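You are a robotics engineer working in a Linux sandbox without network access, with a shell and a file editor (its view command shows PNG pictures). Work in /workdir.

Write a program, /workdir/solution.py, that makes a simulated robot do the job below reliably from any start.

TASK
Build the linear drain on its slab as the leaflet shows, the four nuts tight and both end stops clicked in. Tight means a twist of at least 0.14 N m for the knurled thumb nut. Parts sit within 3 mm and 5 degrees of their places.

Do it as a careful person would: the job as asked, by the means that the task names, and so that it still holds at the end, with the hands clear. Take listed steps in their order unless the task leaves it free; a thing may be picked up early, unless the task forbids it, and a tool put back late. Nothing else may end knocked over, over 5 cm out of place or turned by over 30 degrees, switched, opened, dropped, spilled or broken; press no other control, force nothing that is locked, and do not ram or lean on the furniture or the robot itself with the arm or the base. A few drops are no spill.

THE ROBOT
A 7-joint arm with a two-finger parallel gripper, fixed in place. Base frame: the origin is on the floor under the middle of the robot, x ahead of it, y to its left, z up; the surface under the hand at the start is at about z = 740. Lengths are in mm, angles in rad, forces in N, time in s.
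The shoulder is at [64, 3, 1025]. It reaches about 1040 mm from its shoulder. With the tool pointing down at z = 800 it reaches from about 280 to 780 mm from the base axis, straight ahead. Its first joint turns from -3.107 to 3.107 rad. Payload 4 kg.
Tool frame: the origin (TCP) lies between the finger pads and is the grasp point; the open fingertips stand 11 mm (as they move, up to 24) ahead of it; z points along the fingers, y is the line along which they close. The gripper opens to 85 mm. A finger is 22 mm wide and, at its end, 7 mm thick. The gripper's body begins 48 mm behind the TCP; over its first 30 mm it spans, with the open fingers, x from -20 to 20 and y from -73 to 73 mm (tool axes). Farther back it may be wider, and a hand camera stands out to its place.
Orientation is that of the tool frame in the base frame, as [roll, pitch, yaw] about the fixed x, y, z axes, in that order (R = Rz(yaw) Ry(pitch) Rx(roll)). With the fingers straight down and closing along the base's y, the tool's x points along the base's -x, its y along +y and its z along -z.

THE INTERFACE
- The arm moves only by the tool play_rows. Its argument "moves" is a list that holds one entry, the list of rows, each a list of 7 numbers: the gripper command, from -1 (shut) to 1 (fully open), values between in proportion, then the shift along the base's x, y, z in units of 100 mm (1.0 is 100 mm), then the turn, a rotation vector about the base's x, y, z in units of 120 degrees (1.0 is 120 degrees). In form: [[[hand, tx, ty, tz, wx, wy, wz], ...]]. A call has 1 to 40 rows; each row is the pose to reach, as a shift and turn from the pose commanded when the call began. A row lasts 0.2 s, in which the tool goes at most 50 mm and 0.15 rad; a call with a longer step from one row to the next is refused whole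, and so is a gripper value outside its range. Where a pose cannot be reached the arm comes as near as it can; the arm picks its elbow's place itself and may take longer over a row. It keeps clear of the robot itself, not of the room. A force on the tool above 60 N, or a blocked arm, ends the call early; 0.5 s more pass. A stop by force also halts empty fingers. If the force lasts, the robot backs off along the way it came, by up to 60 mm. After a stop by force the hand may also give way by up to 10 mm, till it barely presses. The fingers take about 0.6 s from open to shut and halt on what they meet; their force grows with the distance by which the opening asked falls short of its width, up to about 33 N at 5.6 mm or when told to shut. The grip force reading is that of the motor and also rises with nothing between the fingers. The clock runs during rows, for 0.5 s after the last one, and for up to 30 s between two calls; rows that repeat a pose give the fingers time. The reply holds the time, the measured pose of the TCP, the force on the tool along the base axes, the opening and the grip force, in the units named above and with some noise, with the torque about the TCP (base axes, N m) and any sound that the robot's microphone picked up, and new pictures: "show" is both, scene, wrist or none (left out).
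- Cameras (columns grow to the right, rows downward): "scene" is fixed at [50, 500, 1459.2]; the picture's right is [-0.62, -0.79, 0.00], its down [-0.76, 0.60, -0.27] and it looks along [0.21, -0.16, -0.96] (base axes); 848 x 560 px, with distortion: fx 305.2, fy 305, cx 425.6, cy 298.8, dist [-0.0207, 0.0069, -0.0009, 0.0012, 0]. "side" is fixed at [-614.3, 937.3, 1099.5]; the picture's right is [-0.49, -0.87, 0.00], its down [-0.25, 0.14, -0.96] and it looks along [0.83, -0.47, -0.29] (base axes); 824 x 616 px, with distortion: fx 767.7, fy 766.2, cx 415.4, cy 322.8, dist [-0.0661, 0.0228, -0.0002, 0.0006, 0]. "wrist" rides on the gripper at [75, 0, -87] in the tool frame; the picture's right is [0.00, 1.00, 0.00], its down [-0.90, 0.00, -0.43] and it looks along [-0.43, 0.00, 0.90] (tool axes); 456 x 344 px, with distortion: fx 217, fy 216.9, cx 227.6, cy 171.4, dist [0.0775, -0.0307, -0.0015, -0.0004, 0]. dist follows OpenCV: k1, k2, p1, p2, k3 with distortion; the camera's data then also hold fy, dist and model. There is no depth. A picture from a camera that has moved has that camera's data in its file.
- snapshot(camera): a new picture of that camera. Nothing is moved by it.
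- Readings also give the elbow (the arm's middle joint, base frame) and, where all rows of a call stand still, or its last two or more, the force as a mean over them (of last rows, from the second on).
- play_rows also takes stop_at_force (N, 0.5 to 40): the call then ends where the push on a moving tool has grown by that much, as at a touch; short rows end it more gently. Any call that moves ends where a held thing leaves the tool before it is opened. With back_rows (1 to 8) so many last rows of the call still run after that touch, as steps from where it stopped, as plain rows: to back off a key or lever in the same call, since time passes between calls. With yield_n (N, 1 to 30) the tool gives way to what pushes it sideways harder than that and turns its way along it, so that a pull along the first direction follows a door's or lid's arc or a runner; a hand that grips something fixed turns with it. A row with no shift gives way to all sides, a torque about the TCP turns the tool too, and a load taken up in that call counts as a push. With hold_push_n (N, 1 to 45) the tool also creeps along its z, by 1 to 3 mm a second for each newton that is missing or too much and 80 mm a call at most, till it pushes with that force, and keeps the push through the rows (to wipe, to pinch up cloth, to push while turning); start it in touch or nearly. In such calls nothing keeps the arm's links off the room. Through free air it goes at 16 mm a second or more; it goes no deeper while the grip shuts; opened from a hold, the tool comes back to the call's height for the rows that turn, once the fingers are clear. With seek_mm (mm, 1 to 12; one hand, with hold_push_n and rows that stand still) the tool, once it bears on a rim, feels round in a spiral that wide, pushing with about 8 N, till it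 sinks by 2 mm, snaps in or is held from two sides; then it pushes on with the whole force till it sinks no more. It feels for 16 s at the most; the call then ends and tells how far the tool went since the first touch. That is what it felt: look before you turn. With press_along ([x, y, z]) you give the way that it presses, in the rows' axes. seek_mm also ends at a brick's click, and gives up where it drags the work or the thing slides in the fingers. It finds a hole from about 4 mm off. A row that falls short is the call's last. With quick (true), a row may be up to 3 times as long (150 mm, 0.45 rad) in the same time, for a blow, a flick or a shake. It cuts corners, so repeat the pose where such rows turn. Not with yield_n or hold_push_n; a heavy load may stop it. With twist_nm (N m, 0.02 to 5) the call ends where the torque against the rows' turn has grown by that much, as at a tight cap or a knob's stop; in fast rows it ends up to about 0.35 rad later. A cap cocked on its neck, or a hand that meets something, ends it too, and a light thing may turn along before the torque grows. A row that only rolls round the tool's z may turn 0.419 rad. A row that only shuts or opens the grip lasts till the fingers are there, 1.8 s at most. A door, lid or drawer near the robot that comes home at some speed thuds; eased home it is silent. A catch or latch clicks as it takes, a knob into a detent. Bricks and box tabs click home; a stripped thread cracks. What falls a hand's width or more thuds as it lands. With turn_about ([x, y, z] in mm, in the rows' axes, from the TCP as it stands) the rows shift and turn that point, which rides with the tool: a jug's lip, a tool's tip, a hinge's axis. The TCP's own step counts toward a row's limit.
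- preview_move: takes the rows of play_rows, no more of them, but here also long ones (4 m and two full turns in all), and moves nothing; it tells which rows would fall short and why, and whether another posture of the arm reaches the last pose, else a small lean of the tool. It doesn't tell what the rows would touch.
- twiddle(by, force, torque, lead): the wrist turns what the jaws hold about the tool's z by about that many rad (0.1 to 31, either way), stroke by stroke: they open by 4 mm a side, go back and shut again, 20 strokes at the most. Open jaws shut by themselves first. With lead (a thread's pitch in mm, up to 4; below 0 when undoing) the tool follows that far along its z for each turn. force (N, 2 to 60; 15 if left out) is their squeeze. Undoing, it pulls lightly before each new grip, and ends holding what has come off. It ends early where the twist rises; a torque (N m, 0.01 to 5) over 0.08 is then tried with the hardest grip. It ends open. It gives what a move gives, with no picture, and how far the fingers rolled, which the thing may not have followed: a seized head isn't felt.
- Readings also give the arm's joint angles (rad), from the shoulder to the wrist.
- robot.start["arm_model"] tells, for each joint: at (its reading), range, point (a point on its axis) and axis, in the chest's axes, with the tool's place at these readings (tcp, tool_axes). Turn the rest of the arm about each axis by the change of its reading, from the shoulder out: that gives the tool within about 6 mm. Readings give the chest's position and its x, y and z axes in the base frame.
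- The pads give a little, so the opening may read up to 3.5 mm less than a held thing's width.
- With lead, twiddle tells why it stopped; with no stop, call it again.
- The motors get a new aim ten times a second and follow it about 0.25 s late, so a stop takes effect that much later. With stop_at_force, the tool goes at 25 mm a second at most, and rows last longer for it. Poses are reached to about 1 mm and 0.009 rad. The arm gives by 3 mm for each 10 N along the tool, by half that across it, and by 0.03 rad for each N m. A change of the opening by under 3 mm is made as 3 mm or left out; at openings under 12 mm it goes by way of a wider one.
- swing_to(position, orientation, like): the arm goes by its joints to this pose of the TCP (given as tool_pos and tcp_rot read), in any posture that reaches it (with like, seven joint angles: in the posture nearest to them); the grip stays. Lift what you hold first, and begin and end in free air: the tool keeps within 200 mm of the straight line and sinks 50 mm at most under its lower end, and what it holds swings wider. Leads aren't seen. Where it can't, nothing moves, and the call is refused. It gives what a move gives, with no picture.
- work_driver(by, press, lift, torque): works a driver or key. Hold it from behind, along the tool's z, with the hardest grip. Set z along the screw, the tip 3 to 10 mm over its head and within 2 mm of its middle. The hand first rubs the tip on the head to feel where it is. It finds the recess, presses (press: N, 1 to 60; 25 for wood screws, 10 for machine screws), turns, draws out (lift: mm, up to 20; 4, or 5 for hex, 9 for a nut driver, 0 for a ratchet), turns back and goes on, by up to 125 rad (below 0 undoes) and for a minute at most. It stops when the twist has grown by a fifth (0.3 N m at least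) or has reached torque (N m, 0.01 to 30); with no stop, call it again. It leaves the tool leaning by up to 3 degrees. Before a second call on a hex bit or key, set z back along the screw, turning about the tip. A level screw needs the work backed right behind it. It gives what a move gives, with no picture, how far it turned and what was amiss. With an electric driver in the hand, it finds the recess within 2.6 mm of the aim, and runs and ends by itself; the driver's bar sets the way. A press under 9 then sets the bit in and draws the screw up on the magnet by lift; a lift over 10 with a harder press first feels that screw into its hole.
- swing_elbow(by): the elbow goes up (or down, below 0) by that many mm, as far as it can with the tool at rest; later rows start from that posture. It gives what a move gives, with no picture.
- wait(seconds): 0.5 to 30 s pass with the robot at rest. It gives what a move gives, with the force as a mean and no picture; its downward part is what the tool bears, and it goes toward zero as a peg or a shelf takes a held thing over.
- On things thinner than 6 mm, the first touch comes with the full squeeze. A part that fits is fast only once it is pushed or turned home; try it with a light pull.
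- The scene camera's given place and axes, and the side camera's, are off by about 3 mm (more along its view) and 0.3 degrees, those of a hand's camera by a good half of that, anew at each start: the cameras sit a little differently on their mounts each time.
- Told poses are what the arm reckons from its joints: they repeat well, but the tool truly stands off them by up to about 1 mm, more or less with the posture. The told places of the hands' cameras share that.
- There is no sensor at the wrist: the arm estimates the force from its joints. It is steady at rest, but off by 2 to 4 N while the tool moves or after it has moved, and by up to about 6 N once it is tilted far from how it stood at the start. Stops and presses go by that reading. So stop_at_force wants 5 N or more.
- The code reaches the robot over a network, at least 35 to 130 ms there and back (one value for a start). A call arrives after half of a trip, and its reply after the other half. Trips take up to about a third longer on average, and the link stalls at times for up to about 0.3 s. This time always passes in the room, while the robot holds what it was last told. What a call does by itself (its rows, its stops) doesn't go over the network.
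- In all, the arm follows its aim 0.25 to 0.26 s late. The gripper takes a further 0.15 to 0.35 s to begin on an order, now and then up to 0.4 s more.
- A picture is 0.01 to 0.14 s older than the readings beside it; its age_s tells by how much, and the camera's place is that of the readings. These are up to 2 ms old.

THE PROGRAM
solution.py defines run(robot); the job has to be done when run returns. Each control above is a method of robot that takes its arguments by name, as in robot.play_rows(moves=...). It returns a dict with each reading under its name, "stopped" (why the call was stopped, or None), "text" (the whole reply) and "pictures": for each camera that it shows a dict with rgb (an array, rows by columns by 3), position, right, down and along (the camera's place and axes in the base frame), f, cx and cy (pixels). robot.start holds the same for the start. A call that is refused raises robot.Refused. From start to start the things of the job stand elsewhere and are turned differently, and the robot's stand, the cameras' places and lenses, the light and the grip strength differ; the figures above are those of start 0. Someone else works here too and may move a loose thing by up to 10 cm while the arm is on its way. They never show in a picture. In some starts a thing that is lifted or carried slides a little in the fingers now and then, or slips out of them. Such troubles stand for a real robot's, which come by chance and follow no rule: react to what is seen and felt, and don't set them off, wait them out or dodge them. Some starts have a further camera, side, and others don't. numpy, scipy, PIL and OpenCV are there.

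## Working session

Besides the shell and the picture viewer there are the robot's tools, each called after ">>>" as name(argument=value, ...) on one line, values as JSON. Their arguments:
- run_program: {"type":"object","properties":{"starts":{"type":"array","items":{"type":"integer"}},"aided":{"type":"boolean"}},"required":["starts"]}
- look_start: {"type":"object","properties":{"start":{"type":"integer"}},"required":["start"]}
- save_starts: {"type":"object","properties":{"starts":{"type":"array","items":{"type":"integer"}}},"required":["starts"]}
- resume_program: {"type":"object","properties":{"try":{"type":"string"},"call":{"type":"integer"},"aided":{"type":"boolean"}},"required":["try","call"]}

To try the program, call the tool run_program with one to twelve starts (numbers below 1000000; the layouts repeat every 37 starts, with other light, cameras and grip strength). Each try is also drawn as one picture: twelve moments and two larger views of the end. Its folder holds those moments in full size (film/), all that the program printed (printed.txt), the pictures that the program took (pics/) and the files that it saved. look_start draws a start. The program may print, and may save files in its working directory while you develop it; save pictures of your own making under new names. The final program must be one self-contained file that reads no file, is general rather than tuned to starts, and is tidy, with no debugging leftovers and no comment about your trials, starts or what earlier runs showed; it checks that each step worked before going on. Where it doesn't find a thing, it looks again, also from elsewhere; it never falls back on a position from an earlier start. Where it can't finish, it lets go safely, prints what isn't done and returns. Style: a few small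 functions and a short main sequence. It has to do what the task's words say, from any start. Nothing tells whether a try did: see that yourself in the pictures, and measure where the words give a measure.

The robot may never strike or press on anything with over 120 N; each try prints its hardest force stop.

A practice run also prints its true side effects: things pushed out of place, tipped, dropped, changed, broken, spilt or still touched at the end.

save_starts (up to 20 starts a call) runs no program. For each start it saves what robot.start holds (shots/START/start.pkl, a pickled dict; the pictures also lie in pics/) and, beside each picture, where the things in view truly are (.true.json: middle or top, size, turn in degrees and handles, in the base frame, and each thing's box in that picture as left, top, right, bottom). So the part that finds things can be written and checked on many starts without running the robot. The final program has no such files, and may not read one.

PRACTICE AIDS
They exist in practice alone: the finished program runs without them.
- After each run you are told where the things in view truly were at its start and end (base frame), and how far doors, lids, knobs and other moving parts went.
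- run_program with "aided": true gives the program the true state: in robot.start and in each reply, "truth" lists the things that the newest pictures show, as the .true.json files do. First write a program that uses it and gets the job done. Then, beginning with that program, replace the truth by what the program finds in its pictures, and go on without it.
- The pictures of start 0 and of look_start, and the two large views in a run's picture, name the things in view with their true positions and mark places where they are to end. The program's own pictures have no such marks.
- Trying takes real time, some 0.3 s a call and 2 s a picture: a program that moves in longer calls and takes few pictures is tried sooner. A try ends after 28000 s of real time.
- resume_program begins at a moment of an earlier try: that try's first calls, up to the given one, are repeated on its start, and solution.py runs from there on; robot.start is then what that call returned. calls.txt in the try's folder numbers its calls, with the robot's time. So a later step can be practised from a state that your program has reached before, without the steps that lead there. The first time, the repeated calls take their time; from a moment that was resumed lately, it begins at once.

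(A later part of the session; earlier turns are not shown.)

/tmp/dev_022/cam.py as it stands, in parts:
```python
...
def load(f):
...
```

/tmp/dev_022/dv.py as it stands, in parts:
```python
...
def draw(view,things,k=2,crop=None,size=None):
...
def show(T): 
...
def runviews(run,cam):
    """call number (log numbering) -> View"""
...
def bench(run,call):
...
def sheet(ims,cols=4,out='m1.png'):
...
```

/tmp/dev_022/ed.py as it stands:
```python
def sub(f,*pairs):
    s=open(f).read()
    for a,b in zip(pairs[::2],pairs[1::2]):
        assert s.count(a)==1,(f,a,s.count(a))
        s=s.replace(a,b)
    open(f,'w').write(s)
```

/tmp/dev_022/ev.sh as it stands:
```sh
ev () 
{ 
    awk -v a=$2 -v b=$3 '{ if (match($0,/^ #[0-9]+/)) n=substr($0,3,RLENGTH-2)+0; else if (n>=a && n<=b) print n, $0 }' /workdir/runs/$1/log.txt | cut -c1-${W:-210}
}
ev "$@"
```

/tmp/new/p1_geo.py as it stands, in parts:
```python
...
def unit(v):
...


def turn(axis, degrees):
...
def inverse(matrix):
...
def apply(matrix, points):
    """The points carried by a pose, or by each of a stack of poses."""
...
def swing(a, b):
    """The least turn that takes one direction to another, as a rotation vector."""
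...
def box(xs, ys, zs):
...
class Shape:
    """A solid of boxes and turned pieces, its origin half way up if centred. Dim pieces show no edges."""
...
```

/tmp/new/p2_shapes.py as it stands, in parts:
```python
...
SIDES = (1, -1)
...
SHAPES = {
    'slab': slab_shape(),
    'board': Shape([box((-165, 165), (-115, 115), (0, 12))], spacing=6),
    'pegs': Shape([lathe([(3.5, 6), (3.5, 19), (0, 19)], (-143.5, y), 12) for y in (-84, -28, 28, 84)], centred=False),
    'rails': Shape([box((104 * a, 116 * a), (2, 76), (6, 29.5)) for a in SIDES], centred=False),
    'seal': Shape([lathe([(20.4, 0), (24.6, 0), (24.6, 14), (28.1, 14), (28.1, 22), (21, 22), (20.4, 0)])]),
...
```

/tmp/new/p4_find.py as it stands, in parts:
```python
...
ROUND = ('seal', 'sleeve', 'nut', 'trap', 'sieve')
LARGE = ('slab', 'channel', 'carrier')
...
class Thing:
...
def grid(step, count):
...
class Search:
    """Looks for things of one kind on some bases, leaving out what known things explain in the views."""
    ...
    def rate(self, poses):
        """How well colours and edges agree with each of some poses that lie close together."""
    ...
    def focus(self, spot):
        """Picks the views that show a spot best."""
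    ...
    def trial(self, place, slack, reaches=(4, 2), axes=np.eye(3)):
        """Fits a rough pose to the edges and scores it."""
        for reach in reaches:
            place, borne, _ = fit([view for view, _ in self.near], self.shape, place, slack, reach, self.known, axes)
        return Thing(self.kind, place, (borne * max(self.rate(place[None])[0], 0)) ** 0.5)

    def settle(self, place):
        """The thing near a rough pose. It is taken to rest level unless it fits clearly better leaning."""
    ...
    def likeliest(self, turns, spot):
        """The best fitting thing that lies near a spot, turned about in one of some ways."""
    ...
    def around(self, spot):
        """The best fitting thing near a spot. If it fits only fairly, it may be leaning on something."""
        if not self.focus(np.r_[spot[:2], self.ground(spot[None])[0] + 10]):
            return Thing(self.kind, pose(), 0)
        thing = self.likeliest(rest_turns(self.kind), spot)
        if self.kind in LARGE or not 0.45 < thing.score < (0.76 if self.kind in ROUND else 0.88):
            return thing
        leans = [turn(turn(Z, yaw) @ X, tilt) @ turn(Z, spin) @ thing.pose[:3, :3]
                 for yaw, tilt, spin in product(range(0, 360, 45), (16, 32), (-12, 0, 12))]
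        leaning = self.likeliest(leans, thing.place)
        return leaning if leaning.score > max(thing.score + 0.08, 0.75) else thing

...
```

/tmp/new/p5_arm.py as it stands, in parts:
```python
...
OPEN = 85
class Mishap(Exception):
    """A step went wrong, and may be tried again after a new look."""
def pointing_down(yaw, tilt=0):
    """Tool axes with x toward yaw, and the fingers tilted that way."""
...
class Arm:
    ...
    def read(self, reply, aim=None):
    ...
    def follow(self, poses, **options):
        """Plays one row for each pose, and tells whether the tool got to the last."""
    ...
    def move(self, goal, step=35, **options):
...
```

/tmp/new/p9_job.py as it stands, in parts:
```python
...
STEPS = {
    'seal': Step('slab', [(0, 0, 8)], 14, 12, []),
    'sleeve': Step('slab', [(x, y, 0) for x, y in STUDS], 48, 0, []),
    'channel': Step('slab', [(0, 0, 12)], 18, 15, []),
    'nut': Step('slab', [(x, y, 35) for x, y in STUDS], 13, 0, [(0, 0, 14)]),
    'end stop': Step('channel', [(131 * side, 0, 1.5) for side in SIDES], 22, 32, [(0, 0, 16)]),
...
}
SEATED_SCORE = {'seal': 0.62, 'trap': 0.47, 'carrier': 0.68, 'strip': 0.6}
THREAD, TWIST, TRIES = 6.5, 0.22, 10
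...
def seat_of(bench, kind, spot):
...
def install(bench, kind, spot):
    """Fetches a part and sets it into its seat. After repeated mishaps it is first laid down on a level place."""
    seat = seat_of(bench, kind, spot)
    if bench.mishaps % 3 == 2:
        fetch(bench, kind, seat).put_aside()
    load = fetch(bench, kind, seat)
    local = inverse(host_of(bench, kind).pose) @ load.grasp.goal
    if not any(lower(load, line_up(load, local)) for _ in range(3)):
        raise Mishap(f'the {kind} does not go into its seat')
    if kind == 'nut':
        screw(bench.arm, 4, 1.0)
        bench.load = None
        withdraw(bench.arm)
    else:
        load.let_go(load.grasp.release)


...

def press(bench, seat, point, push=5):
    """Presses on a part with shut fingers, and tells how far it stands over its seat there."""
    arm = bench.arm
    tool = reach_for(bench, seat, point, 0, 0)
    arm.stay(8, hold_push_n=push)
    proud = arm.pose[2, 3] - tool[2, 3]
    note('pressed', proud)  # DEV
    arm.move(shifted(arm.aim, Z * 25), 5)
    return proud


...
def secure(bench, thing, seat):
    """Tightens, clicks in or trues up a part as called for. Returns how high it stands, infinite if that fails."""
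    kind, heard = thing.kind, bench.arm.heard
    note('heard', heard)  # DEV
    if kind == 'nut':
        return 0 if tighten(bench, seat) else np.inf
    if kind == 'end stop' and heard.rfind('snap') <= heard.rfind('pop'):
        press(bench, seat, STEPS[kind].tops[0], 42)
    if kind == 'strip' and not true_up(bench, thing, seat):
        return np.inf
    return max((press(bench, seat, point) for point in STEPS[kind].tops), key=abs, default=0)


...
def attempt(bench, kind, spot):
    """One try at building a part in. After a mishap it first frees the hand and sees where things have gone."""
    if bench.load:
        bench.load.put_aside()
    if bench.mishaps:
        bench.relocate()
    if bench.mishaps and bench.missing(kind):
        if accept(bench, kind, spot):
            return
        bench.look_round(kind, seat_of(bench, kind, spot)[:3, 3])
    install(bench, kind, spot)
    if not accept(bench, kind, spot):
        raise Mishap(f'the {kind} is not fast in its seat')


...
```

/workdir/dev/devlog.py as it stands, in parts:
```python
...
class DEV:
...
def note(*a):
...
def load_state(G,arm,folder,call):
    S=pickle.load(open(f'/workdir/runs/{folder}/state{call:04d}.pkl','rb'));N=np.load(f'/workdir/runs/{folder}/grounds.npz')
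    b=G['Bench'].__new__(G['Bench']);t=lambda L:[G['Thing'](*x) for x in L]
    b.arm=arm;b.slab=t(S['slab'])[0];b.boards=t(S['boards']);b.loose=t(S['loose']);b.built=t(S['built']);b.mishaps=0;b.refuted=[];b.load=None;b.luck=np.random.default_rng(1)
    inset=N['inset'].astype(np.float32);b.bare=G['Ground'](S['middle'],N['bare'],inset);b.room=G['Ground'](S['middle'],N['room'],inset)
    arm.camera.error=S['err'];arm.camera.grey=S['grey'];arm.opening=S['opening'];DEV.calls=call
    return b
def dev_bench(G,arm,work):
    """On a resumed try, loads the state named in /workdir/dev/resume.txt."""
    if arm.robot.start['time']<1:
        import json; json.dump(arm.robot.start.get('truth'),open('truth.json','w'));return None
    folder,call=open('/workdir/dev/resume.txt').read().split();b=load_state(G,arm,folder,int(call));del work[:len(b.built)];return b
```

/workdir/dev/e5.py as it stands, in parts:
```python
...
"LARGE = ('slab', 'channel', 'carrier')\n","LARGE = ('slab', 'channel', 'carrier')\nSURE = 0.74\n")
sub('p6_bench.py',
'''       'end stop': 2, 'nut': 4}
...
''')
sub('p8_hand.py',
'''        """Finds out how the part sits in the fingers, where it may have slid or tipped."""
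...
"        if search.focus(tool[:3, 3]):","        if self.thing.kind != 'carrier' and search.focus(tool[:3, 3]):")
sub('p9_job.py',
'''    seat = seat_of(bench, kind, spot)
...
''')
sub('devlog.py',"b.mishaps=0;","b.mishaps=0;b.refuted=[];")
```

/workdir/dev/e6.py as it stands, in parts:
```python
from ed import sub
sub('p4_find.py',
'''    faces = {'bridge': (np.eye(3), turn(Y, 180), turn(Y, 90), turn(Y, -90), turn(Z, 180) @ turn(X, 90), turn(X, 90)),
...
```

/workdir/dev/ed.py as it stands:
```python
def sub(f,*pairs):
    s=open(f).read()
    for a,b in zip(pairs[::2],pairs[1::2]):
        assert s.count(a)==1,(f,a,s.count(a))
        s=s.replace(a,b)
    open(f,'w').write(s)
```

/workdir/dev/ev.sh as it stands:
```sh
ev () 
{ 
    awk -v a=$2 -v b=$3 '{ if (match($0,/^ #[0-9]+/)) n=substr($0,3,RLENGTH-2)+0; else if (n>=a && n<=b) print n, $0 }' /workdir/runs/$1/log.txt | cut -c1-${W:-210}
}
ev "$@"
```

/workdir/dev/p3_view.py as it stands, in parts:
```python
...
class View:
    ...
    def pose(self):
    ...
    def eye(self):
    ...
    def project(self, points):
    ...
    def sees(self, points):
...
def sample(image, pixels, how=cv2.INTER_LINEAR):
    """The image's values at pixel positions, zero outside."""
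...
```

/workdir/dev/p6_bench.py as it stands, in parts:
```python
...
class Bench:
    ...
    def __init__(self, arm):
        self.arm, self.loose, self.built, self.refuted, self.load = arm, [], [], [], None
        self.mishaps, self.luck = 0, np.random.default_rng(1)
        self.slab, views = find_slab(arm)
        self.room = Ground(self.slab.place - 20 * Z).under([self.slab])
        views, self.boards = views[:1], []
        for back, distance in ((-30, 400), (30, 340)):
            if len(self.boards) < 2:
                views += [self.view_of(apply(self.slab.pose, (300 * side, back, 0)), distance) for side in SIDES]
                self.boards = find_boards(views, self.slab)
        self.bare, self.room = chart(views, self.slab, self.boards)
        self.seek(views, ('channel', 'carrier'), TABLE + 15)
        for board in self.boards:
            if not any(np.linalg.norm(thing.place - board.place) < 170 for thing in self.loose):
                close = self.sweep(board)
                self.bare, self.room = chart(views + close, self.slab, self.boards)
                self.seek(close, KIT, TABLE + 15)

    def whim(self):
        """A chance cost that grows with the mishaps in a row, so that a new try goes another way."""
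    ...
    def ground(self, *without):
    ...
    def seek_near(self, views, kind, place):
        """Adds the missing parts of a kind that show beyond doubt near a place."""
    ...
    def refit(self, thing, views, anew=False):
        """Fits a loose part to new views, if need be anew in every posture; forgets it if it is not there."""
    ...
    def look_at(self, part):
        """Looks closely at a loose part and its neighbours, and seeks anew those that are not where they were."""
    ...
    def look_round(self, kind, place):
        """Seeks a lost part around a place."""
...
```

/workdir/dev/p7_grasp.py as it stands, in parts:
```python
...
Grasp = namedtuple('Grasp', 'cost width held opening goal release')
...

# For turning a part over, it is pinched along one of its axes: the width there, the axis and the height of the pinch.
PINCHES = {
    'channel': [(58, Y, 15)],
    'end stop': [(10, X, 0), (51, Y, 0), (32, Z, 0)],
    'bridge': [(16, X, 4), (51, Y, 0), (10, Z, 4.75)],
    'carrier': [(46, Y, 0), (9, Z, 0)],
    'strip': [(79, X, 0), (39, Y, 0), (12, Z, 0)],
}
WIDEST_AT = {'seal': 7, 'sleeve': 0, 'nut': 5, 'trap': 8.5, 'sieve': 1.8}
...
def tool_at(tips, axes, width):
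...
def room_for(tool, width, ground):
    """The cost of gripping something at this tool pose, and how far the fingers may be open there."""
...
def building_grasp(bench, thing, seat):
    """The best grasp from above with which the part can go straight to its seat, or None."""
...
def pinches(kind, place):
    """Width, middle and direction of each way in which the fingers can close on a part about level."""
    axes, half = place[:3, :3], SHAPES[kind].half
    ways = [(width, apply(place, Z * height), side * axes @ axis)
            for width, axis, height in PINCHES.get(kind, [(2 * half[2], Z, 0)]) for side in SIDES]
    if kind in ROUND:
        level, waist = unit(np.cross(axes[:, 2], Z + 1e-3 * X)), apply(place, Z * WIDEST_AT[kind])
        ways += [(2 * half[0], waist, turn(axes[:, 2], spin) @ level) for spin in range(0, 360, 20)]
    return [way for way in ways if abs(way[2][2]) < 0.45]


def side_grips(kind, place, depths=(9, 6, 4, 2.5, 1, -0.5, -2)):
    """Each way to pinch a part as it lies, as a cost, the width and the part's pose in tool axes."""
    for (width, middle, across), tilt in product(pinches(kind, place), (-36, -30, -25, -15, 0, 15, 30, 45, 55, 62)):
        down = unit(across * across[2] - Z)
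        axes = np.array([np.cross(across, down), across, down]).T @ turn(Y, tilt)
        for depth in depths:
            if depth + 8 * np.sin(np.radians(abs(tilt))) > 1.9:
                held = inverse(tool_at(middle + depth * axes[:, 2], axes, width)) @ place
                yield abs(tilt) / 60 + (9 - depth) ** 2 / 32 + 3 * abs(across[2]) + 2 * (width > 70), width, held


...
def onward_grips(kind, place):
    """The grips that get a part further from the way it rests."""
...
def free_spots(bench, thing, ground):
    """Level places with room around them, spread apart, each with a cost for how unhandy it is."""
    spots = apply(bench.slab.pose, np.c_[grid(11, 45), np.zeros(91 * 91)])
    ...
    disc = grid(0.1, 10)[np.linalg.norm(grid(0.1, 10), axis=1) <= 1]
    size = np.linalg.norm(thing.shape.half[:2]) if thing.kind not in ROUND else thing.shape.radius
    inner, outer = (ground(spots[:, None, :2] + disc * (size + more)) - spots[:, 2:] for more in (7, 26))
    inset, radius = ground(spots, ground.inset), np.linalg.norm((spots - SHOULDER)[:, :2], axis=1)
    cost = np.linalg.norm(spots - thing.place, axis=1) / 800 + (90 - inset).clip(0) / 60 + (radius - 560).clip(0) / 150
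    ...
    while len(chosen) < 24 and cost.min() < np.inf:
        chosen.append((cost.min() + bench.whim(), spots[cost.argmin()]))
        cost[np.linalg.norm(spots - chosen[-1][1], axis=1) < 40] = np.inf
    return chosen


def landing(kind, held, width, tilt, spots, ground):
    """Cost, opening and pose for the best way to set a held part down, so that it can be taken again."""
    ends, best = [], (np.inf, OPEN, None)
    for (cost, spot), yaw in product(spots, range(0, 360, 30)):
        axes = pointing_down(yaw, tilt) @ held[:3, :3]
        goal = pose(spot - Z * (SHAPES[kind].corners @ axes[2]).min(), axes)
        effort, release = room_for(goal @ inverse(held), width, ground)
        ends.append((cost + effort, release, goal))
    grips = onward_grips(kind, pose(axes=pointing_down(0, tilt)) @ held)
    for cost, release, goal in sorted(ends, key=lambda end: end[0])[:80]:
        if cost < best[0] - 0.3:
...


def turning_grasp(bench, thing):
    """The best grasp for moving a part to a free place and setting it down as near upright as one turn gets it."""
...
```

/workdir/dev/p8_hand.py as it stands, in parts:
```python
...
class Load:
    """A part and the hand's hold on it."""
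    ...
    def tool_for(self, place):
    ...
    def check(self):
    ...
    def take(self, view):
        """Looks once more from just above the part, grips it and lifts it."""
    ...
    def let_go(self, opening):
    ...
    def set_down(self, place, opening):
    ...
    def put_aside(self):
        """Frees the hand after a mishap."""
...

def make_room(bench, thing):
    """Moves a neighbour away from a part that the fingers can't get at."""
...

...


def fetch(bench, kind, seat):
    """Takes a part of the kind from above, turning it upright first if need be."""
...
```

```bash
cd /workdir/dev; rm -rf /tmp/v26; mkdir /tmp/v26; cp p[0-9]_*.py /tmp/v26/; cat > e7.py <<'E'
from ed import sub
sub('p4_find.py',
'''        return Thing(self.kind, place, (borne * max(self.rate(place[None])[0], 0)) ** 0.5)
''','''        score = (borne * max(self.rate(place[None])[0], 0)) ** 0.5
        return Thing(self.kind, place, score * self.plainness(place) if self.kind == 'carrier' else score)

    def plainness(self, place):
        """How free of edges the pictures are where the carrier's bare floor would be, from 0 to 1."""
        floor = apply(place, np.c_[grid(1, 14) * (8, 0.85), np.zeros(841)])
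        grain = np.concatenate([sample(view.grain, view.project(floor[view.sees(floor)])) for view, _ in self.near])
        return np.clip((0.24 - np.linalg.norm(grain, axis=1).sum() / (len(grain) + 1)) / 0.14, 0, 1)
''',
'''        if self.kind in LARGE or not 0.45 < thing.score < (0.76 if self.kind in ROUND else 0.88):
            return thing
        leans = [turn(turn(Z, yaw) @ X, tilt) @ turn(Z, spin) @ thing.pose[:3, :3]
                 for yaw, tilt, spin in product(range(0, 360, 45), (16, 32), (-12, 0, 12))]
        leaning = self.likeliest(leans, thing.place)
''','''        if self.kind in ('slab', 'channel') or not 0.45 < thing.score < (0.76 if self.kind in ROUND + LARGE else 0.88):
            return thing
        leans = [turn(turn(Z, yaw) @ X, tilt) @ turn(Z, spin) @ thing.pose[:3, :3]
                 for yaw, tilt, spin in product(range(0, 360, 45), (16, 32), (-12, 0, 12))]
        ramps = [thing.pose[:3, :3] @ turn(Y, pitch) @ turn(X, roll)
                 for pitch, roll in product(range(-24, 25, 6), (-20, 0, 20))]
        leaning = self.likeliest(ramps if self.kind in LARGE else leans, thing.place)
''')
sub('p7_grasp.py',
'''# For turning a part over, it is pinched along one of its axes: the width there, the axis and the height of the pinch.
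PINCHES = {
    'channel': [(58, Y, 15)],
    'end stop': [(10, X, 0), (51, Y, 0), (32, Z, 0)],
    'bridge': [(16, X, 4), (51, Y, 0), (10, Z, 4.75)],
    'carrier': [(46, Y, 0), (9, Z, 0)],
    'strip': [(79, X, 0), (39, Y, 0), (12, Z, 0)],
}''','''# For moving a part or turning it over, it is pinched along one of its axes: the width, the axis and the place.
PINCHES = {
    'channel': [(58, Y, 15 * Z)],
    'end stop': [(10, X, 0 * Z), (51, Y, 0 * Z), (32, Z, 0 * Z)],
    'bridge': [(16, X, 4 * Z), (51, Y, 0 * Z), (10, Z, 4.75 * Z)],
    'carrier': [(9, Z, 0 * Z)] + [(46, Y, along * X) for along in range(-90, 91, 18)],
    'strip': [(79, X, 0 * Z), (39, Y, 0 * Z), (12, Z, 0 * Z)],
}''',
'''    ways = [(width, apply(place, Z * height), side * axes @ axis)
            for width, axis, height in PINCHES.get(kind, [(2 * half[2], Z, 0)]) for side in SIDES]''',
'''    ways = [(width, apply(place, middle), side * axes @ axis)
            for width, axis, middle in PINCHES.get(kind, [(2 * half[2], Z, 0 * Z)]) for side in SIDES]''',
'''        for depth in depths:
''','''        cost = abs(tilt) / 60 + 3 * abs(across[2]) + 2 * (width > 70) + (np.linalg.norm(middle - place[:3, 3]) / 50) ** 2
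        for depth in depths:
''',
'''                yield abs(tilt) / 60 + (9 - depth) ** 2 / 32 + 3 * abs(across[2]) + 2 * (width > 70), width, held''',
'''                yield cost + (9 - depth) ** 2 / 32, width, held''',
'''    size = np.linalg.norm(thing.shape.half[:2]) if thing.kind not in ROUND else thing.shape.radius
''','''    size = np.linalg.norm(thing.shape.half[:2]) if thing.kind not in ROUND else thing.shape.radius
    size = 35 if thing.kind == 'carrier' else size
''',
'''        chosen.append((cost.min() + bench.whim(), spots[cost.argmin()]))
        cost[np.linalg.norm(spots - chosen[-1][1], axis=1) < 40] = np.inf
    return chosen
''','''        best = spots[cost.argmin()]
        chosen.append((cost.min() + bench.whim(), pose(best, bench.slab.pose[:3, :3])))
        cost[np.linalg.norm(spots - best, axis=1) < 40] = np.inf
    return chosen


def free_places(kind, axes, spots, ground):
    """Cost and pose of each way to lay a part, turned by axes and spun about the vertical, on one of the spots."""
    shape = SHAPES[kind]
    for (cost, spot), yaw in product(spots, range(0, 360, 30)):
        place = spot @ pose(-Z * (shape.corners @ axes[2]).min(), turn(Z, yaw) @ axes)
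        outline = apply(place, shape.points * 1.08)
        if ground(outline).max() < spot[2, 3] + 1 and ground(outline, ground.inset).min() > 15:
            yield cost, place
''',
'''    ends, best = [], (np.inf, OPEN, None)
    for (cost, spot), yaw in product(spots, range(0, 360, 30)):
        axes = pointing_down(yaw, tilt) @ held[:3, :3]
        goal = pose(spot - Z * (SHAPES[kind].corners @ axes[2]).min(), axes)
        effort, release = room_for(goal @ inverse(held), width, ground)
        ends.append((cost + effort, release, goal))
    grips = onward_grips(kind, pose(axes=pointing_down(0, tilt)) @ held)
''','''    ends, best, turned = [], (np.inf, OPEN, None), pose(axes=pointing_down(0, tilt)) @ held
    for cost, goal in free_places(kind, turned[:3, :3], spots, ground):
        effort, release = room_for(goal @ inverse(held), width, ground)
        ends.append((cost + effort, release, goal))
    grips = onward_grips(kind, turned)
''')
sub('p9_job.py',
"'carrier': 0.68, 'strip': 0.6}","'carrier': 0.66, 'strip': 0.66}",
"def press(bench, seat, point, push=5):","def press(bench, seat, point, push=9):",
'''    if bench.load:
        bench.load.put_aside()
    if bench.mishaps:
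''','''    lost_at = bench.arm.pose[:3, 3]
    if bench.load:
        bench.load.put_aside()
    if bench.mishaps:
''',
"bench.look_round(kind, seat_of(bench, kind, spot)[:3, 3])","bench.look_round(kind, lost_at)")
E
python3 e7.py; cat > t60.py <<'E'
from dv import *
from p9_job import *
b,V=bench('026_start140',472)
t=[x for x in b.loose if x.kind=='carrier'][0]
t0=time.time();g=turning_grasp(b,t);print(time.time()-t0)
print(g.cost,g.opening,g.release,inverse(g.held)[:3,3],show(g.goal),(t.pose@inverse(g.held))[:3,2], apply(inverse(b.slab.pose),g.goal[:3,3]))
b,V=bench('026_start1014',486)
t=[x for x in b.loose if x.kind=='carrier'][0];b.loose.remove(t)
t0=time.time();b.seek_near([V[505],V[507]],'carrier',np.array([220,530,860.]));print(time.time()-t0,b.loose)
t=[x for x in b.loose if x.kind=='carrier']
t=t[0] if t else Thing('carrier',pose((162,555,758),turn(Z,75)))
b.loose.append(t) if t not in b.loose else 0
b.refit(t,[V[546]],True)
seat=seat_of(b,'carrier',np.array(STEPS['carrier'].spots[0]))
print(building_grasp(b,t,seat))
t0=time.time();g=turning_grasp(b,t);print(time.time()-t0)
print(g.cost,g.opening,g.release,inverse(g.held)[:3,3],show(g.goal),(t.pose@inverse(g.held))[:3,2], apply(inverse(b.slab.pose),g.goal[:3,3]))
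E
python3 t60.py; grep -h "^pressed" /workdir/runs/02[46]*/log.txt | awk '{print $2}' | sort -n | awk '{a[NR]=$1} END {for(i=0;i<=20;i++) printf "%s ", a[1+int(i*(NR-1)/20)]; print NR}'
```

```text
0.8629798889160156
3.4726489988326557 56 60 [-54.    -0.    18.58] [185.85 584.63 757.51] z[0. 0. 1.] yaw45.23 [ 0. -0. -1.] [-242.01  -54.99   -3.37]
found carrier [118.8 465.6 749.43] 0.41 <carrier [161. 560.3 757.7] z[-0. 0. 1.] x72.2 s0.70>
found carrier [404. 474.8 769.75] 0.34 <carrier [369.4 478.7 824.6] z[-0. -0. 1.] x135.2 s0.10>
found carrier [178.6 640.4 761.82] 0.24 <carrier [168.5 551.7 774.] z[-0.11 0.04 0.99] x72.1 s0.76>
found carrier [376.4 350.6 769.75] 0.19 <carrier [301.6 410.5 824.3] z[-0. -0. 1.] x135.2 s0.13>
found carrier [155.6 548.4 749.43] 0.12 <carrier [158.1 551. 757.7] z[-0. 0. 1.] x72.2 s0.72>
found carrier [289. 382.8 769.75] 0.08 <carrier [178.8 488.3 815.5] z[-0. -0. 1.] x72.1 s0.11>
found carrier [261.4 608.2 769.75] 0.05 <carrier [158.1 551. 757.7] z[-0. 0. 1.] x72.2 s0.72>
found carrier [8.4 465.6 749.43] 0.05 <carrier [127.6 452.7 757.8] z[-0. 0. 1.] x75.1 s0.44>
17.265390634536743 [<strip [577.3 357.8 759.3] z[-0.  0.  1.] x45.0 s0.99>, <strip [630.5 304.9 759.4] z[ 0. -0.  1.] x45.1 s0.94>, <strip [697.  204.8 758.9] z[ 0.17 -0.2   0.96] x117.4 s0.94>, <carrier [168.5 551.7 774. ] z[-0.11  0.04  0.99] x72.1 s0.76>]
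refit <carrier [162.9 557.6 764.8] z[-0.25 0.07 0.97] x75.2 s0.80> [-5.62 5.96 -9.19 -2.65 -7.52 3.09]
None
0.6848640441894531
3.481402921145537 60 60 [-54.11   0.    18.58] [ 69.23 554.47 757.82] z[-0. -0.  1.] yaw105.09 [ 0.25 -0.07 -0.97] [-253.   -110.02   -2.75]
-2.29 -0.50 -0.28 -0.16 -0.07 -0.00 0.08 0.14 0.20 0.26 0.31 0.37 0.45 0.48 0.56 0.60 0.69 0.76 0.87 1.05 7.52 333
```

```bash
cd /workdir/dev; cat > e8.py <<'E'
from ed import sub
sub('p8_hand.py',
'''def make_room(bench, thing):''','''def on_end(place, along, up, tilt):
    """A tool pose for flipping the carrier, with the fingertips so far along and over one of its ends."""
    return place @ tool_at(np.array([along - 108, 0, up]), pointing_down(0, tilt), 46)


def flip(load):
    """Lays the carrier on a free place, lifts one end till it stands on the other, and lowers that end on the far side."""
    def effort(place):
        tools = [load.tool_for(place), on_end(place, 0, 3, 35), on_end(place, 0, 250, -55), on_end(place, 228, -1, 0)]
        return sum(room_for(tool, 46, ground)[0] for tool in tools)

    bench, arm, ground = load.bench, load.arm, load.bench.ground()
    places = [place for _, place in free_places('carrier', np.eye(3), free_spots(bench, load.thing, ground), ground)]
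    if min(map(effort, places), default=np.inf) == np.inf:
        raise Mishap('there is no room to flip the carrier')
    load.set_down(min(places, key=effort), 60)
    thing, quarter = bench.loose[-1], np.radians(range(3, 91, 3))
    load = Load(bench, thing, Grasp(0, 46, inverse(on_end(pose(), 0, 3, 35)), 60, thing.pose, 60))
    load.take(bench.look_at(thing))
    arm.follow([on_end(thing.pose, 0, 20 + 225 * np.sin(arc), 35 - np.degrees(arc)) for arc in quarter])
    load.check()
    arm.move(on_end(thing.pose, 0, 200, -55), 2, stop_at_force=5)
    height = arm.pose[2, 3] - on_end(thing.pose, 0, -1, -55)[2, 3]
    note('standing', height)  # DEV
    arm.follow([on_end(thing.pose, 228 * np.sin(arc), height * np.cos(arc) - 1, 35 * arc - 55) for arc in quarter],
               stop_at_force=18)
    load.let_go(60)
    bench.loose.append(thing)


def make_room(bench, thing):''')
sub('p9_job.py',
'''    if bench.mishaps % 3 == 2:
''','''    if bench.upside_down:
        bench.upside_down = False
        flip(fetch(bench, kind, seat))
    elif bench.mishaps % 3 == 2:
''',
'''    return max((press(bench, seat, point) for point in STEPS[kind].tops), key=abs, default=0)
''','''    heights = [press(bench, seat, point) for point in STEPS[kind].tops]
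    bench.upside_down = kind == 'carrier' and all(3.3 < height < 6.5 for height in heights)
    return max(heights, key=abs, default=0)
''')
sub('p6_bench.py',"self.mishaps, self.luck = 0, np.random.default_rng(1)","self.mishaps, self.upside_down, self.luck = 0, False, np.random.default_rng(1)")
sub('devlog.py',"b.mishaps=0;","b.mishaps=0;b.upside_down=False;")
E
python3 e8.py; python3 build.py; echo "026_start1014 486" > resume.txt; grep -n "" /workdir/runs/026_start1014/calls.txt | sed -n '484,498p' | cut -c1-150
```

```text
1623 lines
484:484 1826.5 s play_rows
485:485 1828.8 s play_rows
486:486 1830.8 s play_rows
487:487 1835.4 s play_rows
488:488 1836.2 s play_rows
489:489 1839.8 s play_rows
490:490 1840.7 s play_rows
491:491 1843.0 s play_rows
492:492 1844.6 s play_rows
493:493 1846.2 s play_rows
494:494 1847.5 s play_rows
495:495 1850.3 s play_rows
496:496 1852.2 s play_rows
497:497 1853.8 s play_rows
498:498 1857.0 s play_rows
```

```bash
cd /workdir/dev; python3 - <<'E'
from ed import sub
sub('devlog.py',"    folder,call=open('/workdir/dev/resume.txt').read().split();","""    def off(l):
        t=[x for x in open(f'/workdir/runs/{l[0]}/calls.txt') if x.split()[0]==l[-1]][0];return abs(float(t.split()[1])-arm.robot.start['time'])
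    folder,call=min((l.split() for l in open('/workdir/dev/resume.txt') if l.strip()),key=off)[:2]
    """)
E
printf "026_start1014 486 497\n026_start140 472\n026_start138 458\n026_start17 595\n" > resume.txt; ls /workdir/runs/026_start17/state*.pkl | tail -1
```

```text
/workdir/runs/026_start17/state0595.pkl
```

>>> resume_program(try="026_start1014", call=497)

```text
start 1014: the program ran to its end; ended at 3721 s after 645 calls; force stops 0; side effects: none; picture: runs/027_start1014/film.png
truly, at the start (base frame, mm): outlet seal middle [470.0, 251.0, 763.0], turned -45.0 degrees; height sleeve middle [384.0, 177.0, 768.0], turned -45.0 degrees; height sleeve middle [424.0, 138.0, 768.0], turned -45.0 degrees; height sleeve middle [554.0, 139.0, 768.0], turned 124.0 degrees; height sleeve middle [507.0, 11.0, 756.0], turned -32.0 degrees; drain channel middle [46.0, 678.0, 779.0], turned 45.0 degrees; support bridge middle [593.0, 228.0, 766.0], turned -45.0 degrees; support bridge middle [342.0, 220.0, 748.0], turned -100.0 degrees; odour trap middle [523.0, 198.0, 765.0], turned -45.0 degrees; hair sieve middle [622.0, 176.0, 767.0], turned 116.0 degrees; tile carrier middle [131.0, 594.0, 756.0], turned 45.0 degrees; stone strip middle [576.0, 357.0, 758.0], turned 45.0 degrees; stone strip middle [629.0, 304.0, 758.0], turned 45.0 degrees; stone strip middle [696.0, 204.0, 757.0], turned -63.0 degrees; knurled thumb nut middle [418.0, 211.0, 766.0], turned -45.0 degrees; knurled thumb nut middle [457.0, 172.0, 766.0], turned -45.0 degrees
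truly, at the end (base frame, mm): outlet seal middle [326.0, 453.0, 779.0], turned 15.0 degrees; height sleeve middle [426.0, 432.0, 776.0], turned -26.0 degrees; height sleeve middle [345.0, 351.0, 776.0], turned -15.0 degrees; height sleeve middle [305.0, 552.0, 776.0], turned 169.0 degrees; height sleeve middle [226.0, 472.0, 776.0], turned 52.0 degrees; drain channel middle [325.0, 453.0, 795.0], turned 135.0 degrees; support bridge middle [375.0, 403.0, 809.0], turned -45.0 degrees; support bridge middle [276.0, 502.0, 809.0], turned 135.0 degrees; odour trap middle [326.0, 453.0, 790.0], turned -25.0 degrees; hair sieve middle [325.0, 453.0, 803.0], turned 163.0 degrees; tile carrier middle [536.0, 181.0, 756.0], turned -16.0 degrees; stone strip middle [576.0, 357.0, 758.0], turned 45.0 degrees; stone strip middle [629.0, 304.0, 758.0], turned 45.0 degrees; stone strip middle [696.0, 204.0, 757.0], turned -63.0 degrees; knurled thumb nut middle [306.0, 553.0, 809.0], turned -36.0 degrees; knurled thumb nut middle [426.0, 432.0, 809.0], turned -50.0 degrees
Stopped, as the carrier does not go into its seat. Not done: carrier, strip, strip, strip.
```

```bash
cd /workdir/dev; W=150 bash ev.sh 027_start1014 486 560 | grep -v 's0.00>' | grep -v '^[0-9]* found' | head -50
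```

```text
488 refit <carrier [130.8 594.5 757.8] z[0. 0. 1.] x46.0 s0.06> [-0.27 -0.27 0.12 -0. 0. 0.78]
488 NO GRASP <carrier [130.8 594.5 757.8] z[0. 0. 1.] x46.0 s0.06>
490 refit <carrier [157.3 550.4 757.8] z[0. -0. 1.] x72.1 s0.71> [-0.95 -1.6 -0.18 0. 0. -0.02]
490 turning <carrier [157.3 550.4 757.8] z[0. -0. 1.] x72.1 s0.71> 3.57 46 60 tool [0.95 -0.31 -0. -0. 0. -1.] <carrier [69.2 554.5 757.8] z[-0. -0. 1
492 refit <carrier [158.5 550.5 758.] z[-0. 0. 1.] x72.2 s0.65> [1.23 0.11 0.24 -0. -0. 0.12]
492 refit <carrier [158.3 551.2 760.5] z[-0.19 0.06 0.98] x72.1 s0.78> [-0.23 0.63 2.52 -3.56 -10.89 -0.15]
503 refit <carrier [69.6 555.5 757.8] z[0. 0. 1.] x104.9 s0.51> [0.38 0.98 -0.04 -0.12 0.13 -0.2]
503 NO GRASP <carrier [69.6 555.5 757.8] z[0. 0. 1.] x104.9 s0.51>
529 refit <carrier [70. 555.3 757.8] z[0. -0. 1.] x104.9 s0.51> [-0.66 0.73 0.19 0. 0. -0.46]
529 NO GRASP <carrier [70. 555.3 757.8] z[0. -0. 1.] x104.9 s0.51>
555 refit <carrier [70.1 555.5 757.8] z[-0. 0. 1.] x105.0 s0.51> [-0.23 1. 0.13 -0. -0. -0.49]
555 NO GRASP <carrier [70.1 555.5 757.8] z[-0. 0. 1.] x105.0 s0.51>
```

```bash
cd /workdir/dev; W=150 bash ev.sh 027_start1014 560 1140 | grep -v 's0.00>' | grep -v '^[0-9]* found' | grep -v refit | head -40; cat > t57.py <<'E'
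from dv import *
from p9_job import *
b,V=bench('026_start1014',486);V=runviews('027_start1014',b.arm.camera)
print(list(V))
K=[k for k in V if k>=498][:2]+[k for k in V if k>600][:4]
sheet([draw(V[k],[],1.2) for k in K],3)
E
python3 t57.py
```

```text
581 NO GRASP <carrier [70.5 555.3 757.8] z[0. 0. 1.] x105.3 s0.52>
583 turning <carrier [68.1 557.2 765.5] z[0.32 0.09 0.94] x105.3 s0.75> 4.55 46 60 tool [0.91 0.25 -0.34 -0.32 -0.09 -0.94] <carrier [69.2 554.5 757.8
585 MISHAP the carrier has moved
587 relocated [0.23 -0.23 0.04 -0. -0. 0.06] 0.88
589 inspected carrier [0.56 0.42 -0.01 -0.16] 0.00
591 inspected carrier [-4.47 0.57 0.07 0.09] 0.00
621 NO GRASP <carrier [69.8 555.2 757.8] z[0. 0. 1.] x104.9 s0.52>
647 NO GRASP <carrier [69.9 555.3 757.8] z[0. 0. 1.] x105.0 s0.52>
673 NO GRASP <carrier [70.1 555.1 757.8] z[0. 0. 1.] x105.0 s0.52>
699 NO GRASP <carrier [70.1 555.4 757.8] z[-0. 0. 1.] x105.1 s0.52>
701 turning <carrier [68.3 557.2 765.6] z[0.32 0.09 0.94] x105.3 s0.75> 5.06 46 60 tool [0.91 0.25 -0.34 -0.32 -0.09 -0.94] <carrier [69.2 554.5 757.8
703 MISHAP the carrier has moved
705 relocated [0.13 -0.42 0.04 0. -0. 0.08] 0.88
707 inspected carrier [0.59 0.79 -0.01 -0.11] 0.00
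709 inspected carrier [-4.56 0.58 0.04 0.03] 0.00
739 NO GRASP <carrier [69.7 555.5 757.8] z[0. 0. 1.] x105.0 s0.52>
765 NO GRASP <carrier [70. 555.2 757.8] z[-0. 0. 1.] x105.1 s0.53>
767 turning <carrier [68.1 557.2 765.5] z[0.32 0.09 0.94] x105.3 s0.75> 4.66 46 60 tool [0.91 0.25 -0.34 -0.33 -0.09 -0.94] <carrier [69.2 554.5 757.8
769 MISHAP the carrier has moved
771 relocated [0.34 -0.08 0.04 -0. -0. 0.08] 0.87
773 inspected carrier [0.66 0.97 -0. -0.13] 0.00
775 inspected carrier [-4.49 0.77 0.04 0.08] 0.00
805 building <carrier [70.1 555.4 757.8] z[-0. 0. 1.] x105.0 s0.52> 0.24 60 60 104.96 135.21
807 MISHAP the carrier has moved
809 relocated [0.04 -0.41 0.04 -0. -0. 0.08] 0.88
811 inspected carrier [0.56 1.05 -0. -0.12] 0.00
813 inspected carrier [-4.42 0.68 0.06 0.05] 0.00
843 NO GRASP <carrier [90.3 481.8 757.8] z[0. -0. 1.] x105.4 s0.37>
869 building <carrier [69.9 555.4 757.8] z[-0. 0. 1.] x105.0 s0.52> 0.62 60 60 104.95 135.21
871 MISHAP the carrier has moved
873 relocated [0.05 -0.04 0.07 0. -0. 0.08] 0.87
875 inspected carrier [0.64 0.8 0.01 -0.13] 0.00
877 inspected carrier [-4.47 0.9 0.05 0.06] 0.00
907 building <carrier [70.5 555.3 757.8] z[-0. 0. 1.] x105.2 s0.52> 0.97 60 60 105.24 135.23
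921 building <carrier [54.3 601.3 757.8] z[0. 0. 1.] x105.1 s0.51> 1.03 60 60 105.08 135.23
923 MISHAP the carrier has moved
925 relocated [0.16 -0.08 0.09 0. -0. 0.08] 0.87
927 inspected carrier [0.64 0.82 -0.01 -0.12] 0.00
929 inspected carrier [-4.66 0.62 0.05 0.06] 0.00
959 building <carrier [53.9 601.4 757.8] z[0. 0. 1.] x105.0 s0.52> 1.53 60 60 104.96 135.21
[488, 490, 492, 498, 503, 505, 507, 509, 511, 513, 515, 517, 519, 521, 523, 525, 527, 529, 531, 533, 535, 537, 539, 541, 543, 545, 547, 549, 551, 553, 555, 557, 559, 561, 563, 565, 567, 569, 571, 573, 575, 577, 579, 581, 583, 585, 587, 589, 591, 593, 595, 597, 599, 601, 603, 605, 607, 609, 611, 613, 615, 617, 619, 621, 623, 625, 627, 629, 631, 633, 635, 637, 639, 641, 643, 645, 647, 649, 651, 653, 655, 657, 659, 661, 663, 665, 667, 669, 671, 673, 675, 677, 679, 681, 683, 685, 687, 689, 691, 693, 695, 697, 699, 701, 703, 705, 707, 709, 711, 713, 715, 717, 719, 721, 723, 725, 727, 729, 731, 733, 735, 737, 739, 741, 743, 745, 747, 749, 751, 753, 755, 757, 759, 761, 763, 765, 767, 769, 771, 773, 775, 777, 779, 781, 783, 785, 787, 789, 791, 793, 795, 797, 799, 801, 803, 805, 807, 809, 811, 813, 815, 817, 819, 821, 823, 825, 827, 829, 831, 833, 835, 837, 839, 841, 843, 845, 847, 849, 851, 853, 855, 857, 859, 861, 863, 865, 867, 869, 871, 873, 875, 877, 879, 881, 883, 885, 887, 889, 891, 893, 895, 897, 899, 901, 903, 905, 907, 909, 916, 921, 923, 925, 927, 929, 931, 933, 935, 937, 939, 941, 943, 945, 947, 949, 951, 953, 955, 957, 959, 961, 963, 965, 967, 969, 971, 973, 975, 977, 979, 981, 983, 985, 987, 989, 991, 993, 995, 997, 999, 1001, 1003, 1005, 1007, 1009, 1011, 1013, 1015, 1017, 1019, 1021, 1023, 1025, 1027, 1029, 1031, 1033, 1035, 1037, 1039, 1041, 1043, 1045, 1047, 1049, 1051, 1053, 1055, 1057, 1059, 1061, 1063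, 1065, 1067, 1069, 1071, 1073, 1075, 1077, 1079, 1081, 1083, 1085, 1087, 1089, 1091, 1093, 1095, 1097, 1099, 1101, 1107, 1113, 1119, 1127]
```

View /workdir/dev/m1.png

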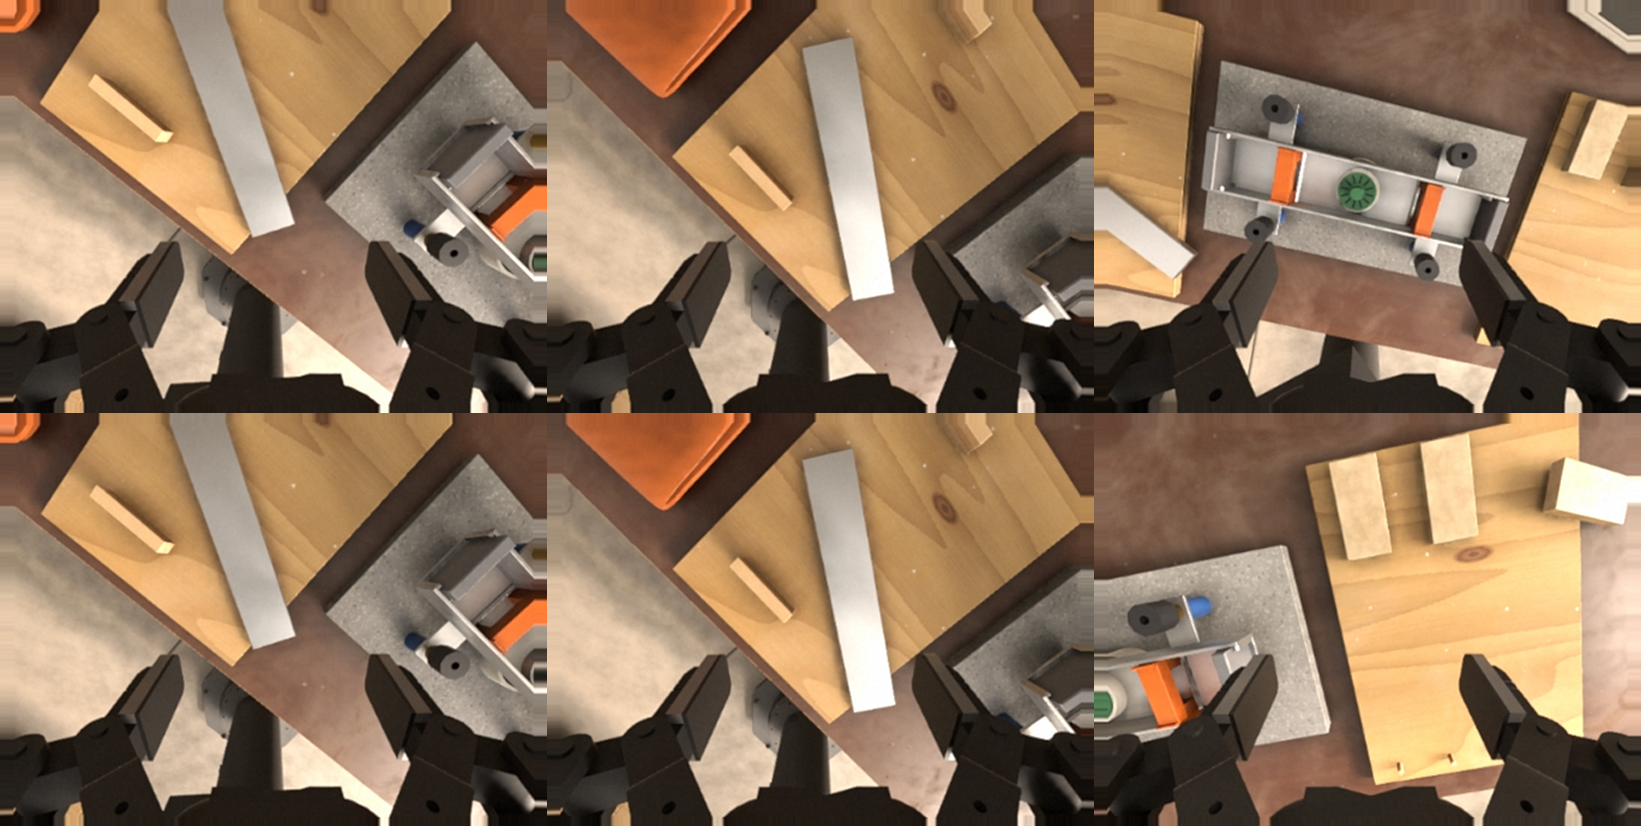

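```bash
cd /workdir/dev; sed -n '/^class Shape/,$p' p1_geo.py; cat > t61.py <<'E'
from dv import *
from p9_job import *
import p2_shapes
def frame(low, high):
        return ([box((-125, 125), (21 * a, 23 * a), (low, high)) for a in SIDES]
                + [box((123 * a, 125 * a), (-21, 21), (low, high)) for a in SIDES])
SHAPES['carrier']=Shape(frame(8.9, 9)+[box((-124.7,124.7),(-22.7,22.7),(0,0.05))], frame(0.05, 8.9) + [box((-123, 123), (-21, 21), (0.05, 4.3))], 4, shiny=True)
for run in sys.argv[1:]:
    src='026_start1014' if run.startswith('027') else run
    b,V=bench(src,int(sorted(glob.glob(f'/workdir/runs/{src}/state*.pkl'))[1][-8:-4]));V=runviews(run,b.arm.camera);DEV.out='no';last=None;out=[];done=set()
    for l in open(f'/workdir/runs/{run}/log.txt'):
        if l.startswith(' #') and "'show'" in l: last=int(l.split()[0][1:])
        m=re.match(r'(refit|found carrier \[.*?\] [\d.]+) <carrier \[(.*?)\] z\[(.*?)\] x([-\d.]+) s([\d.]+)',l)
        if m and float(m.group(5))>.5 and last not in done and len(out)<(14 if '1014' in run else 5):
            p=np.array(m.group(2).split(),float);z=unit(np.array(m.group(3).split(),float));P=pose(p,Rotation.from_rotvec(swing(Z,z)).as_matrix()@turn(Z,float(m.group(4))))
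            s=Search([V[last]],'carrier',b.bare,[b.slab])
            if p[2]<790 and s.focus(p) and V[last].sees(apply(P,s.shape.points)).mean()>.4:
                done.add(last);u,d=s.settle(P).score,s.settle(P@pose(axes=turn(X,180))).score
                out.append(f"{last}:{np.linalg.norm(V[last].eye-p):.0f} {u:.2f}/{d:.2f}")
    print(run,'; '.join(out))
E
python3 t61.py 027_start1014 026_start{133,17,30,135,136,137,138,139,140,141,142} 024_start{123,124,125,126,127,128,129,130,131,132,134}
```

```text
class Shape:
    """A solid of boxes and turned pieces, its origin half way up if centred. Dim pieces show no edges."""

    def __init__(self, pieces, dim=(), spacing=2.5, centred=True, shiny=False):
        heights = np.concatenate([points[:, 2] for points, _ in [*pieces, *dim]])
        lift = Z * (heights.min() + heights.max()) / 2 * centred
        pieces, self.shiny = [(points - lift, faces) for points, faces in pieces], shiny
        self.quads = np.concatenate([points[np.array(faces)] for points, faces in pieces]
                                    + [points[np.array(faces)] - lift for points, faces in dim])
        self.corners = np.unique(self.quads.reshape(-1, 3).round(3), axis=0)
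        self.half, self.radius = self.corners.max(0), np.linalg.norm(self.corners, axis=1).max()
        samples = np.array([sample for piece in pieces for sample in edge_samples(*piece, spacing)])
        for block in (points for points, _ in pieces if len(points) == 8):
            for side in (0.02, -0.02):
                beside = samples[:, 0] + side * (samples[:, 2] - samples[:, 3])
                samples = samples[~np.all((beside > block[0]) & (beside < block[7]), 1)]
        self.points, self.stretches, self.left, self.right = samples.transpose(1, 0, 2)
        self.sharp = np.sum(self.left * self.right, 1) < 0.8
        margin = 2 + self.radius / 12
        self.probes = qmc.scale(qmc.Halton(3, scramble=False).random(160), self.corners.min(0) - margin, self.half + margin)

    def depth(self, eye, points):
        """Where the sight lines from eye to the points first meet the solid (1 is at the point)."""
        quads = self.quads - eye
        normals = np.cross(quads[:, 2] - quads[:, 0], quads[:, 3] - quads[:, 1])
        offsets = np.sum(normals * quads[:, 0], 1)
        quads, normals, offsets = quads[offsets < 0], normals[offsets < 0], offsets[offsets < 0]
        rays = points - eye
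        walls = np.cross(quads, np.roll(quads, -1, 1))
        hit = rays @ walls[:, 0].T <= 1e-6
        for k in (1, 2, 3):
            hit &= rays @ walls[:, k].T <= 1e-6
        ray, face = np.nonzero(hit)
        first = np.full(len(rays), np.inf)
        np.minimum.at(first, ray, offsets[face] / np.minimum(np.sum(rays[ray] * normals[face], 1), -1e-9))
        return first

    def edges(self, eye):
        """Indices of the edge samples seen from eye, and which of them lie on the outline."""
        sight = eye - self.points
        left, right = np.sum(self.left * sight, 1) > 0, np.sum(self.right * sight, 1) > 0
        index = np.flatnonzero((left != right) | (left & self.sharp))
        first = self.depth(eye, self.points[index] + 0.2 * unit(self.left[index] + self.right[index]))
        return index[first > 0.997], np.isinf(first[first > 0.997])
027_start1014 488:352 0.03/0.03; 490:322 0.04/0.03; 492:367 0.00/0.00; 503:270 0.53/0.88; 527:287 0.56/0.71; 529:246 0.38/0.76; 581:315 0.55/0.65; 583:273 0.66/0.76; 595:170 0.39/0.95; 619:322 0.52/0.64; 621:288 0.62/0.90; 671:171 0.39/0.96; 713:288 0.64/0.79; 737:248 0.67/0.86
026_start133 19:410 0.73/1.00; 129:322 0.87/0.84; 645:242 0.87/1.05; 647:143 0.79/0.99; 664:319 0.66/0.71
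026_start17 19:409 0.55/0.95; 166:308 0.81/0.88; 210:309 0.82/0.88; 597:244 0.78/1.07; 599:148 0.77/1.07
026_start30 19:407 0.79/1.07; 141:320 0.87/0.88; 415:240 0.93/1.08; 417:141 0.83/1.08
026_start135 19:412 0.83/1.10; 473:241 0.85/1.07; 475:145 1.02/0.86
026_start136 19:407 0.94/1.06; 114:316 0.84/0.90; 384:236 0.93/1.06; 386:141 0.97/0.85
026_start137 19:409 0.76/1.06; 141:320 0.80/0.86; 412:242 0.76/1.08; 414:146 0.93/0.90
026_start138 19:415 1.02/1.08; 115:335 0.86/0.91; 436:245 1.02/1.11; 438:144 0.86/0.95
026_start139 19:408 0.85/1.09; 140:319 0.85/0.90; 462:239 0.89/1.08; 464:143 1.01/1.06
026_start140 19:413 0.99/1.06; 127:315 0.88/0.92; 474:239 0.93/1.12; 476:239 0.92/1.12; 478:240 0.93/1.11
026_start141 19:413 0.97/1.10; 144:324 0.87/0.92; 417:247 0.99/1.07; 419:150 1.04/1.06
026_start142 19:421 1.05/1.13; 128:325 0.87/0.90; 439:239 0.94/1.04; 441:142 0.86/0.95
024_start123 19:403 0.89/1.12; 169:307 0.88/0.93; 534:243 0.95/1.08; 536:146 0.99/0.92
024_start124 19:413 0.50/0.84; 128:311 0.82/0.89; 423:249 0.73/1.07; 425:151 0.74/1.06
024_start125 19:407 0.98/1.09; 128:319 0.86/0.89; 172:321 0.86/0.89; 527:240 0.88/1.08; 529:144 1.02/0.92
024_start126 19:406 0.78/1.05; 115:318 0.83/0.82; 409:239 0.77/1.05; 411:140 0.71/0.93
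024_start127 19:416 0.86/1.04; 140:325 0.83/0.88; 425:243 0.81/1.08; 427:148 0.94/0.90
024_start128 19:405 0.85/1.07; 127:306 0.84/0.90; 425:239 0.86/1.05; 427:149 1.02/0.82
024_start129 19:408 1.00/1.07; 141:319 0.87/0.90; 723:238 0.90/1.08; 725:140 0.78/0.96
024_start130 19:412 0.79/1.05; 129:322 0.86/0.89; 554:243 0.94/1.09; 556:144 0.86/1.08
024_start131 19:416 1.04/1.13; 142:333 0.92/0.93; 450:242 0.96/1.07; 452:145 0.94/0.99
024_start132 19:407 0.77/1.05; 129:317 0.81/0.88; 492:236 0.81/1.09; 494:137 0.89/1.05; 510:305 0.76/0.80
024_start134 19:409 0.77/1.03; 141:323 0.81/0.88; 438:239 0.81/1.05; 440:140 0.79/1.09
```

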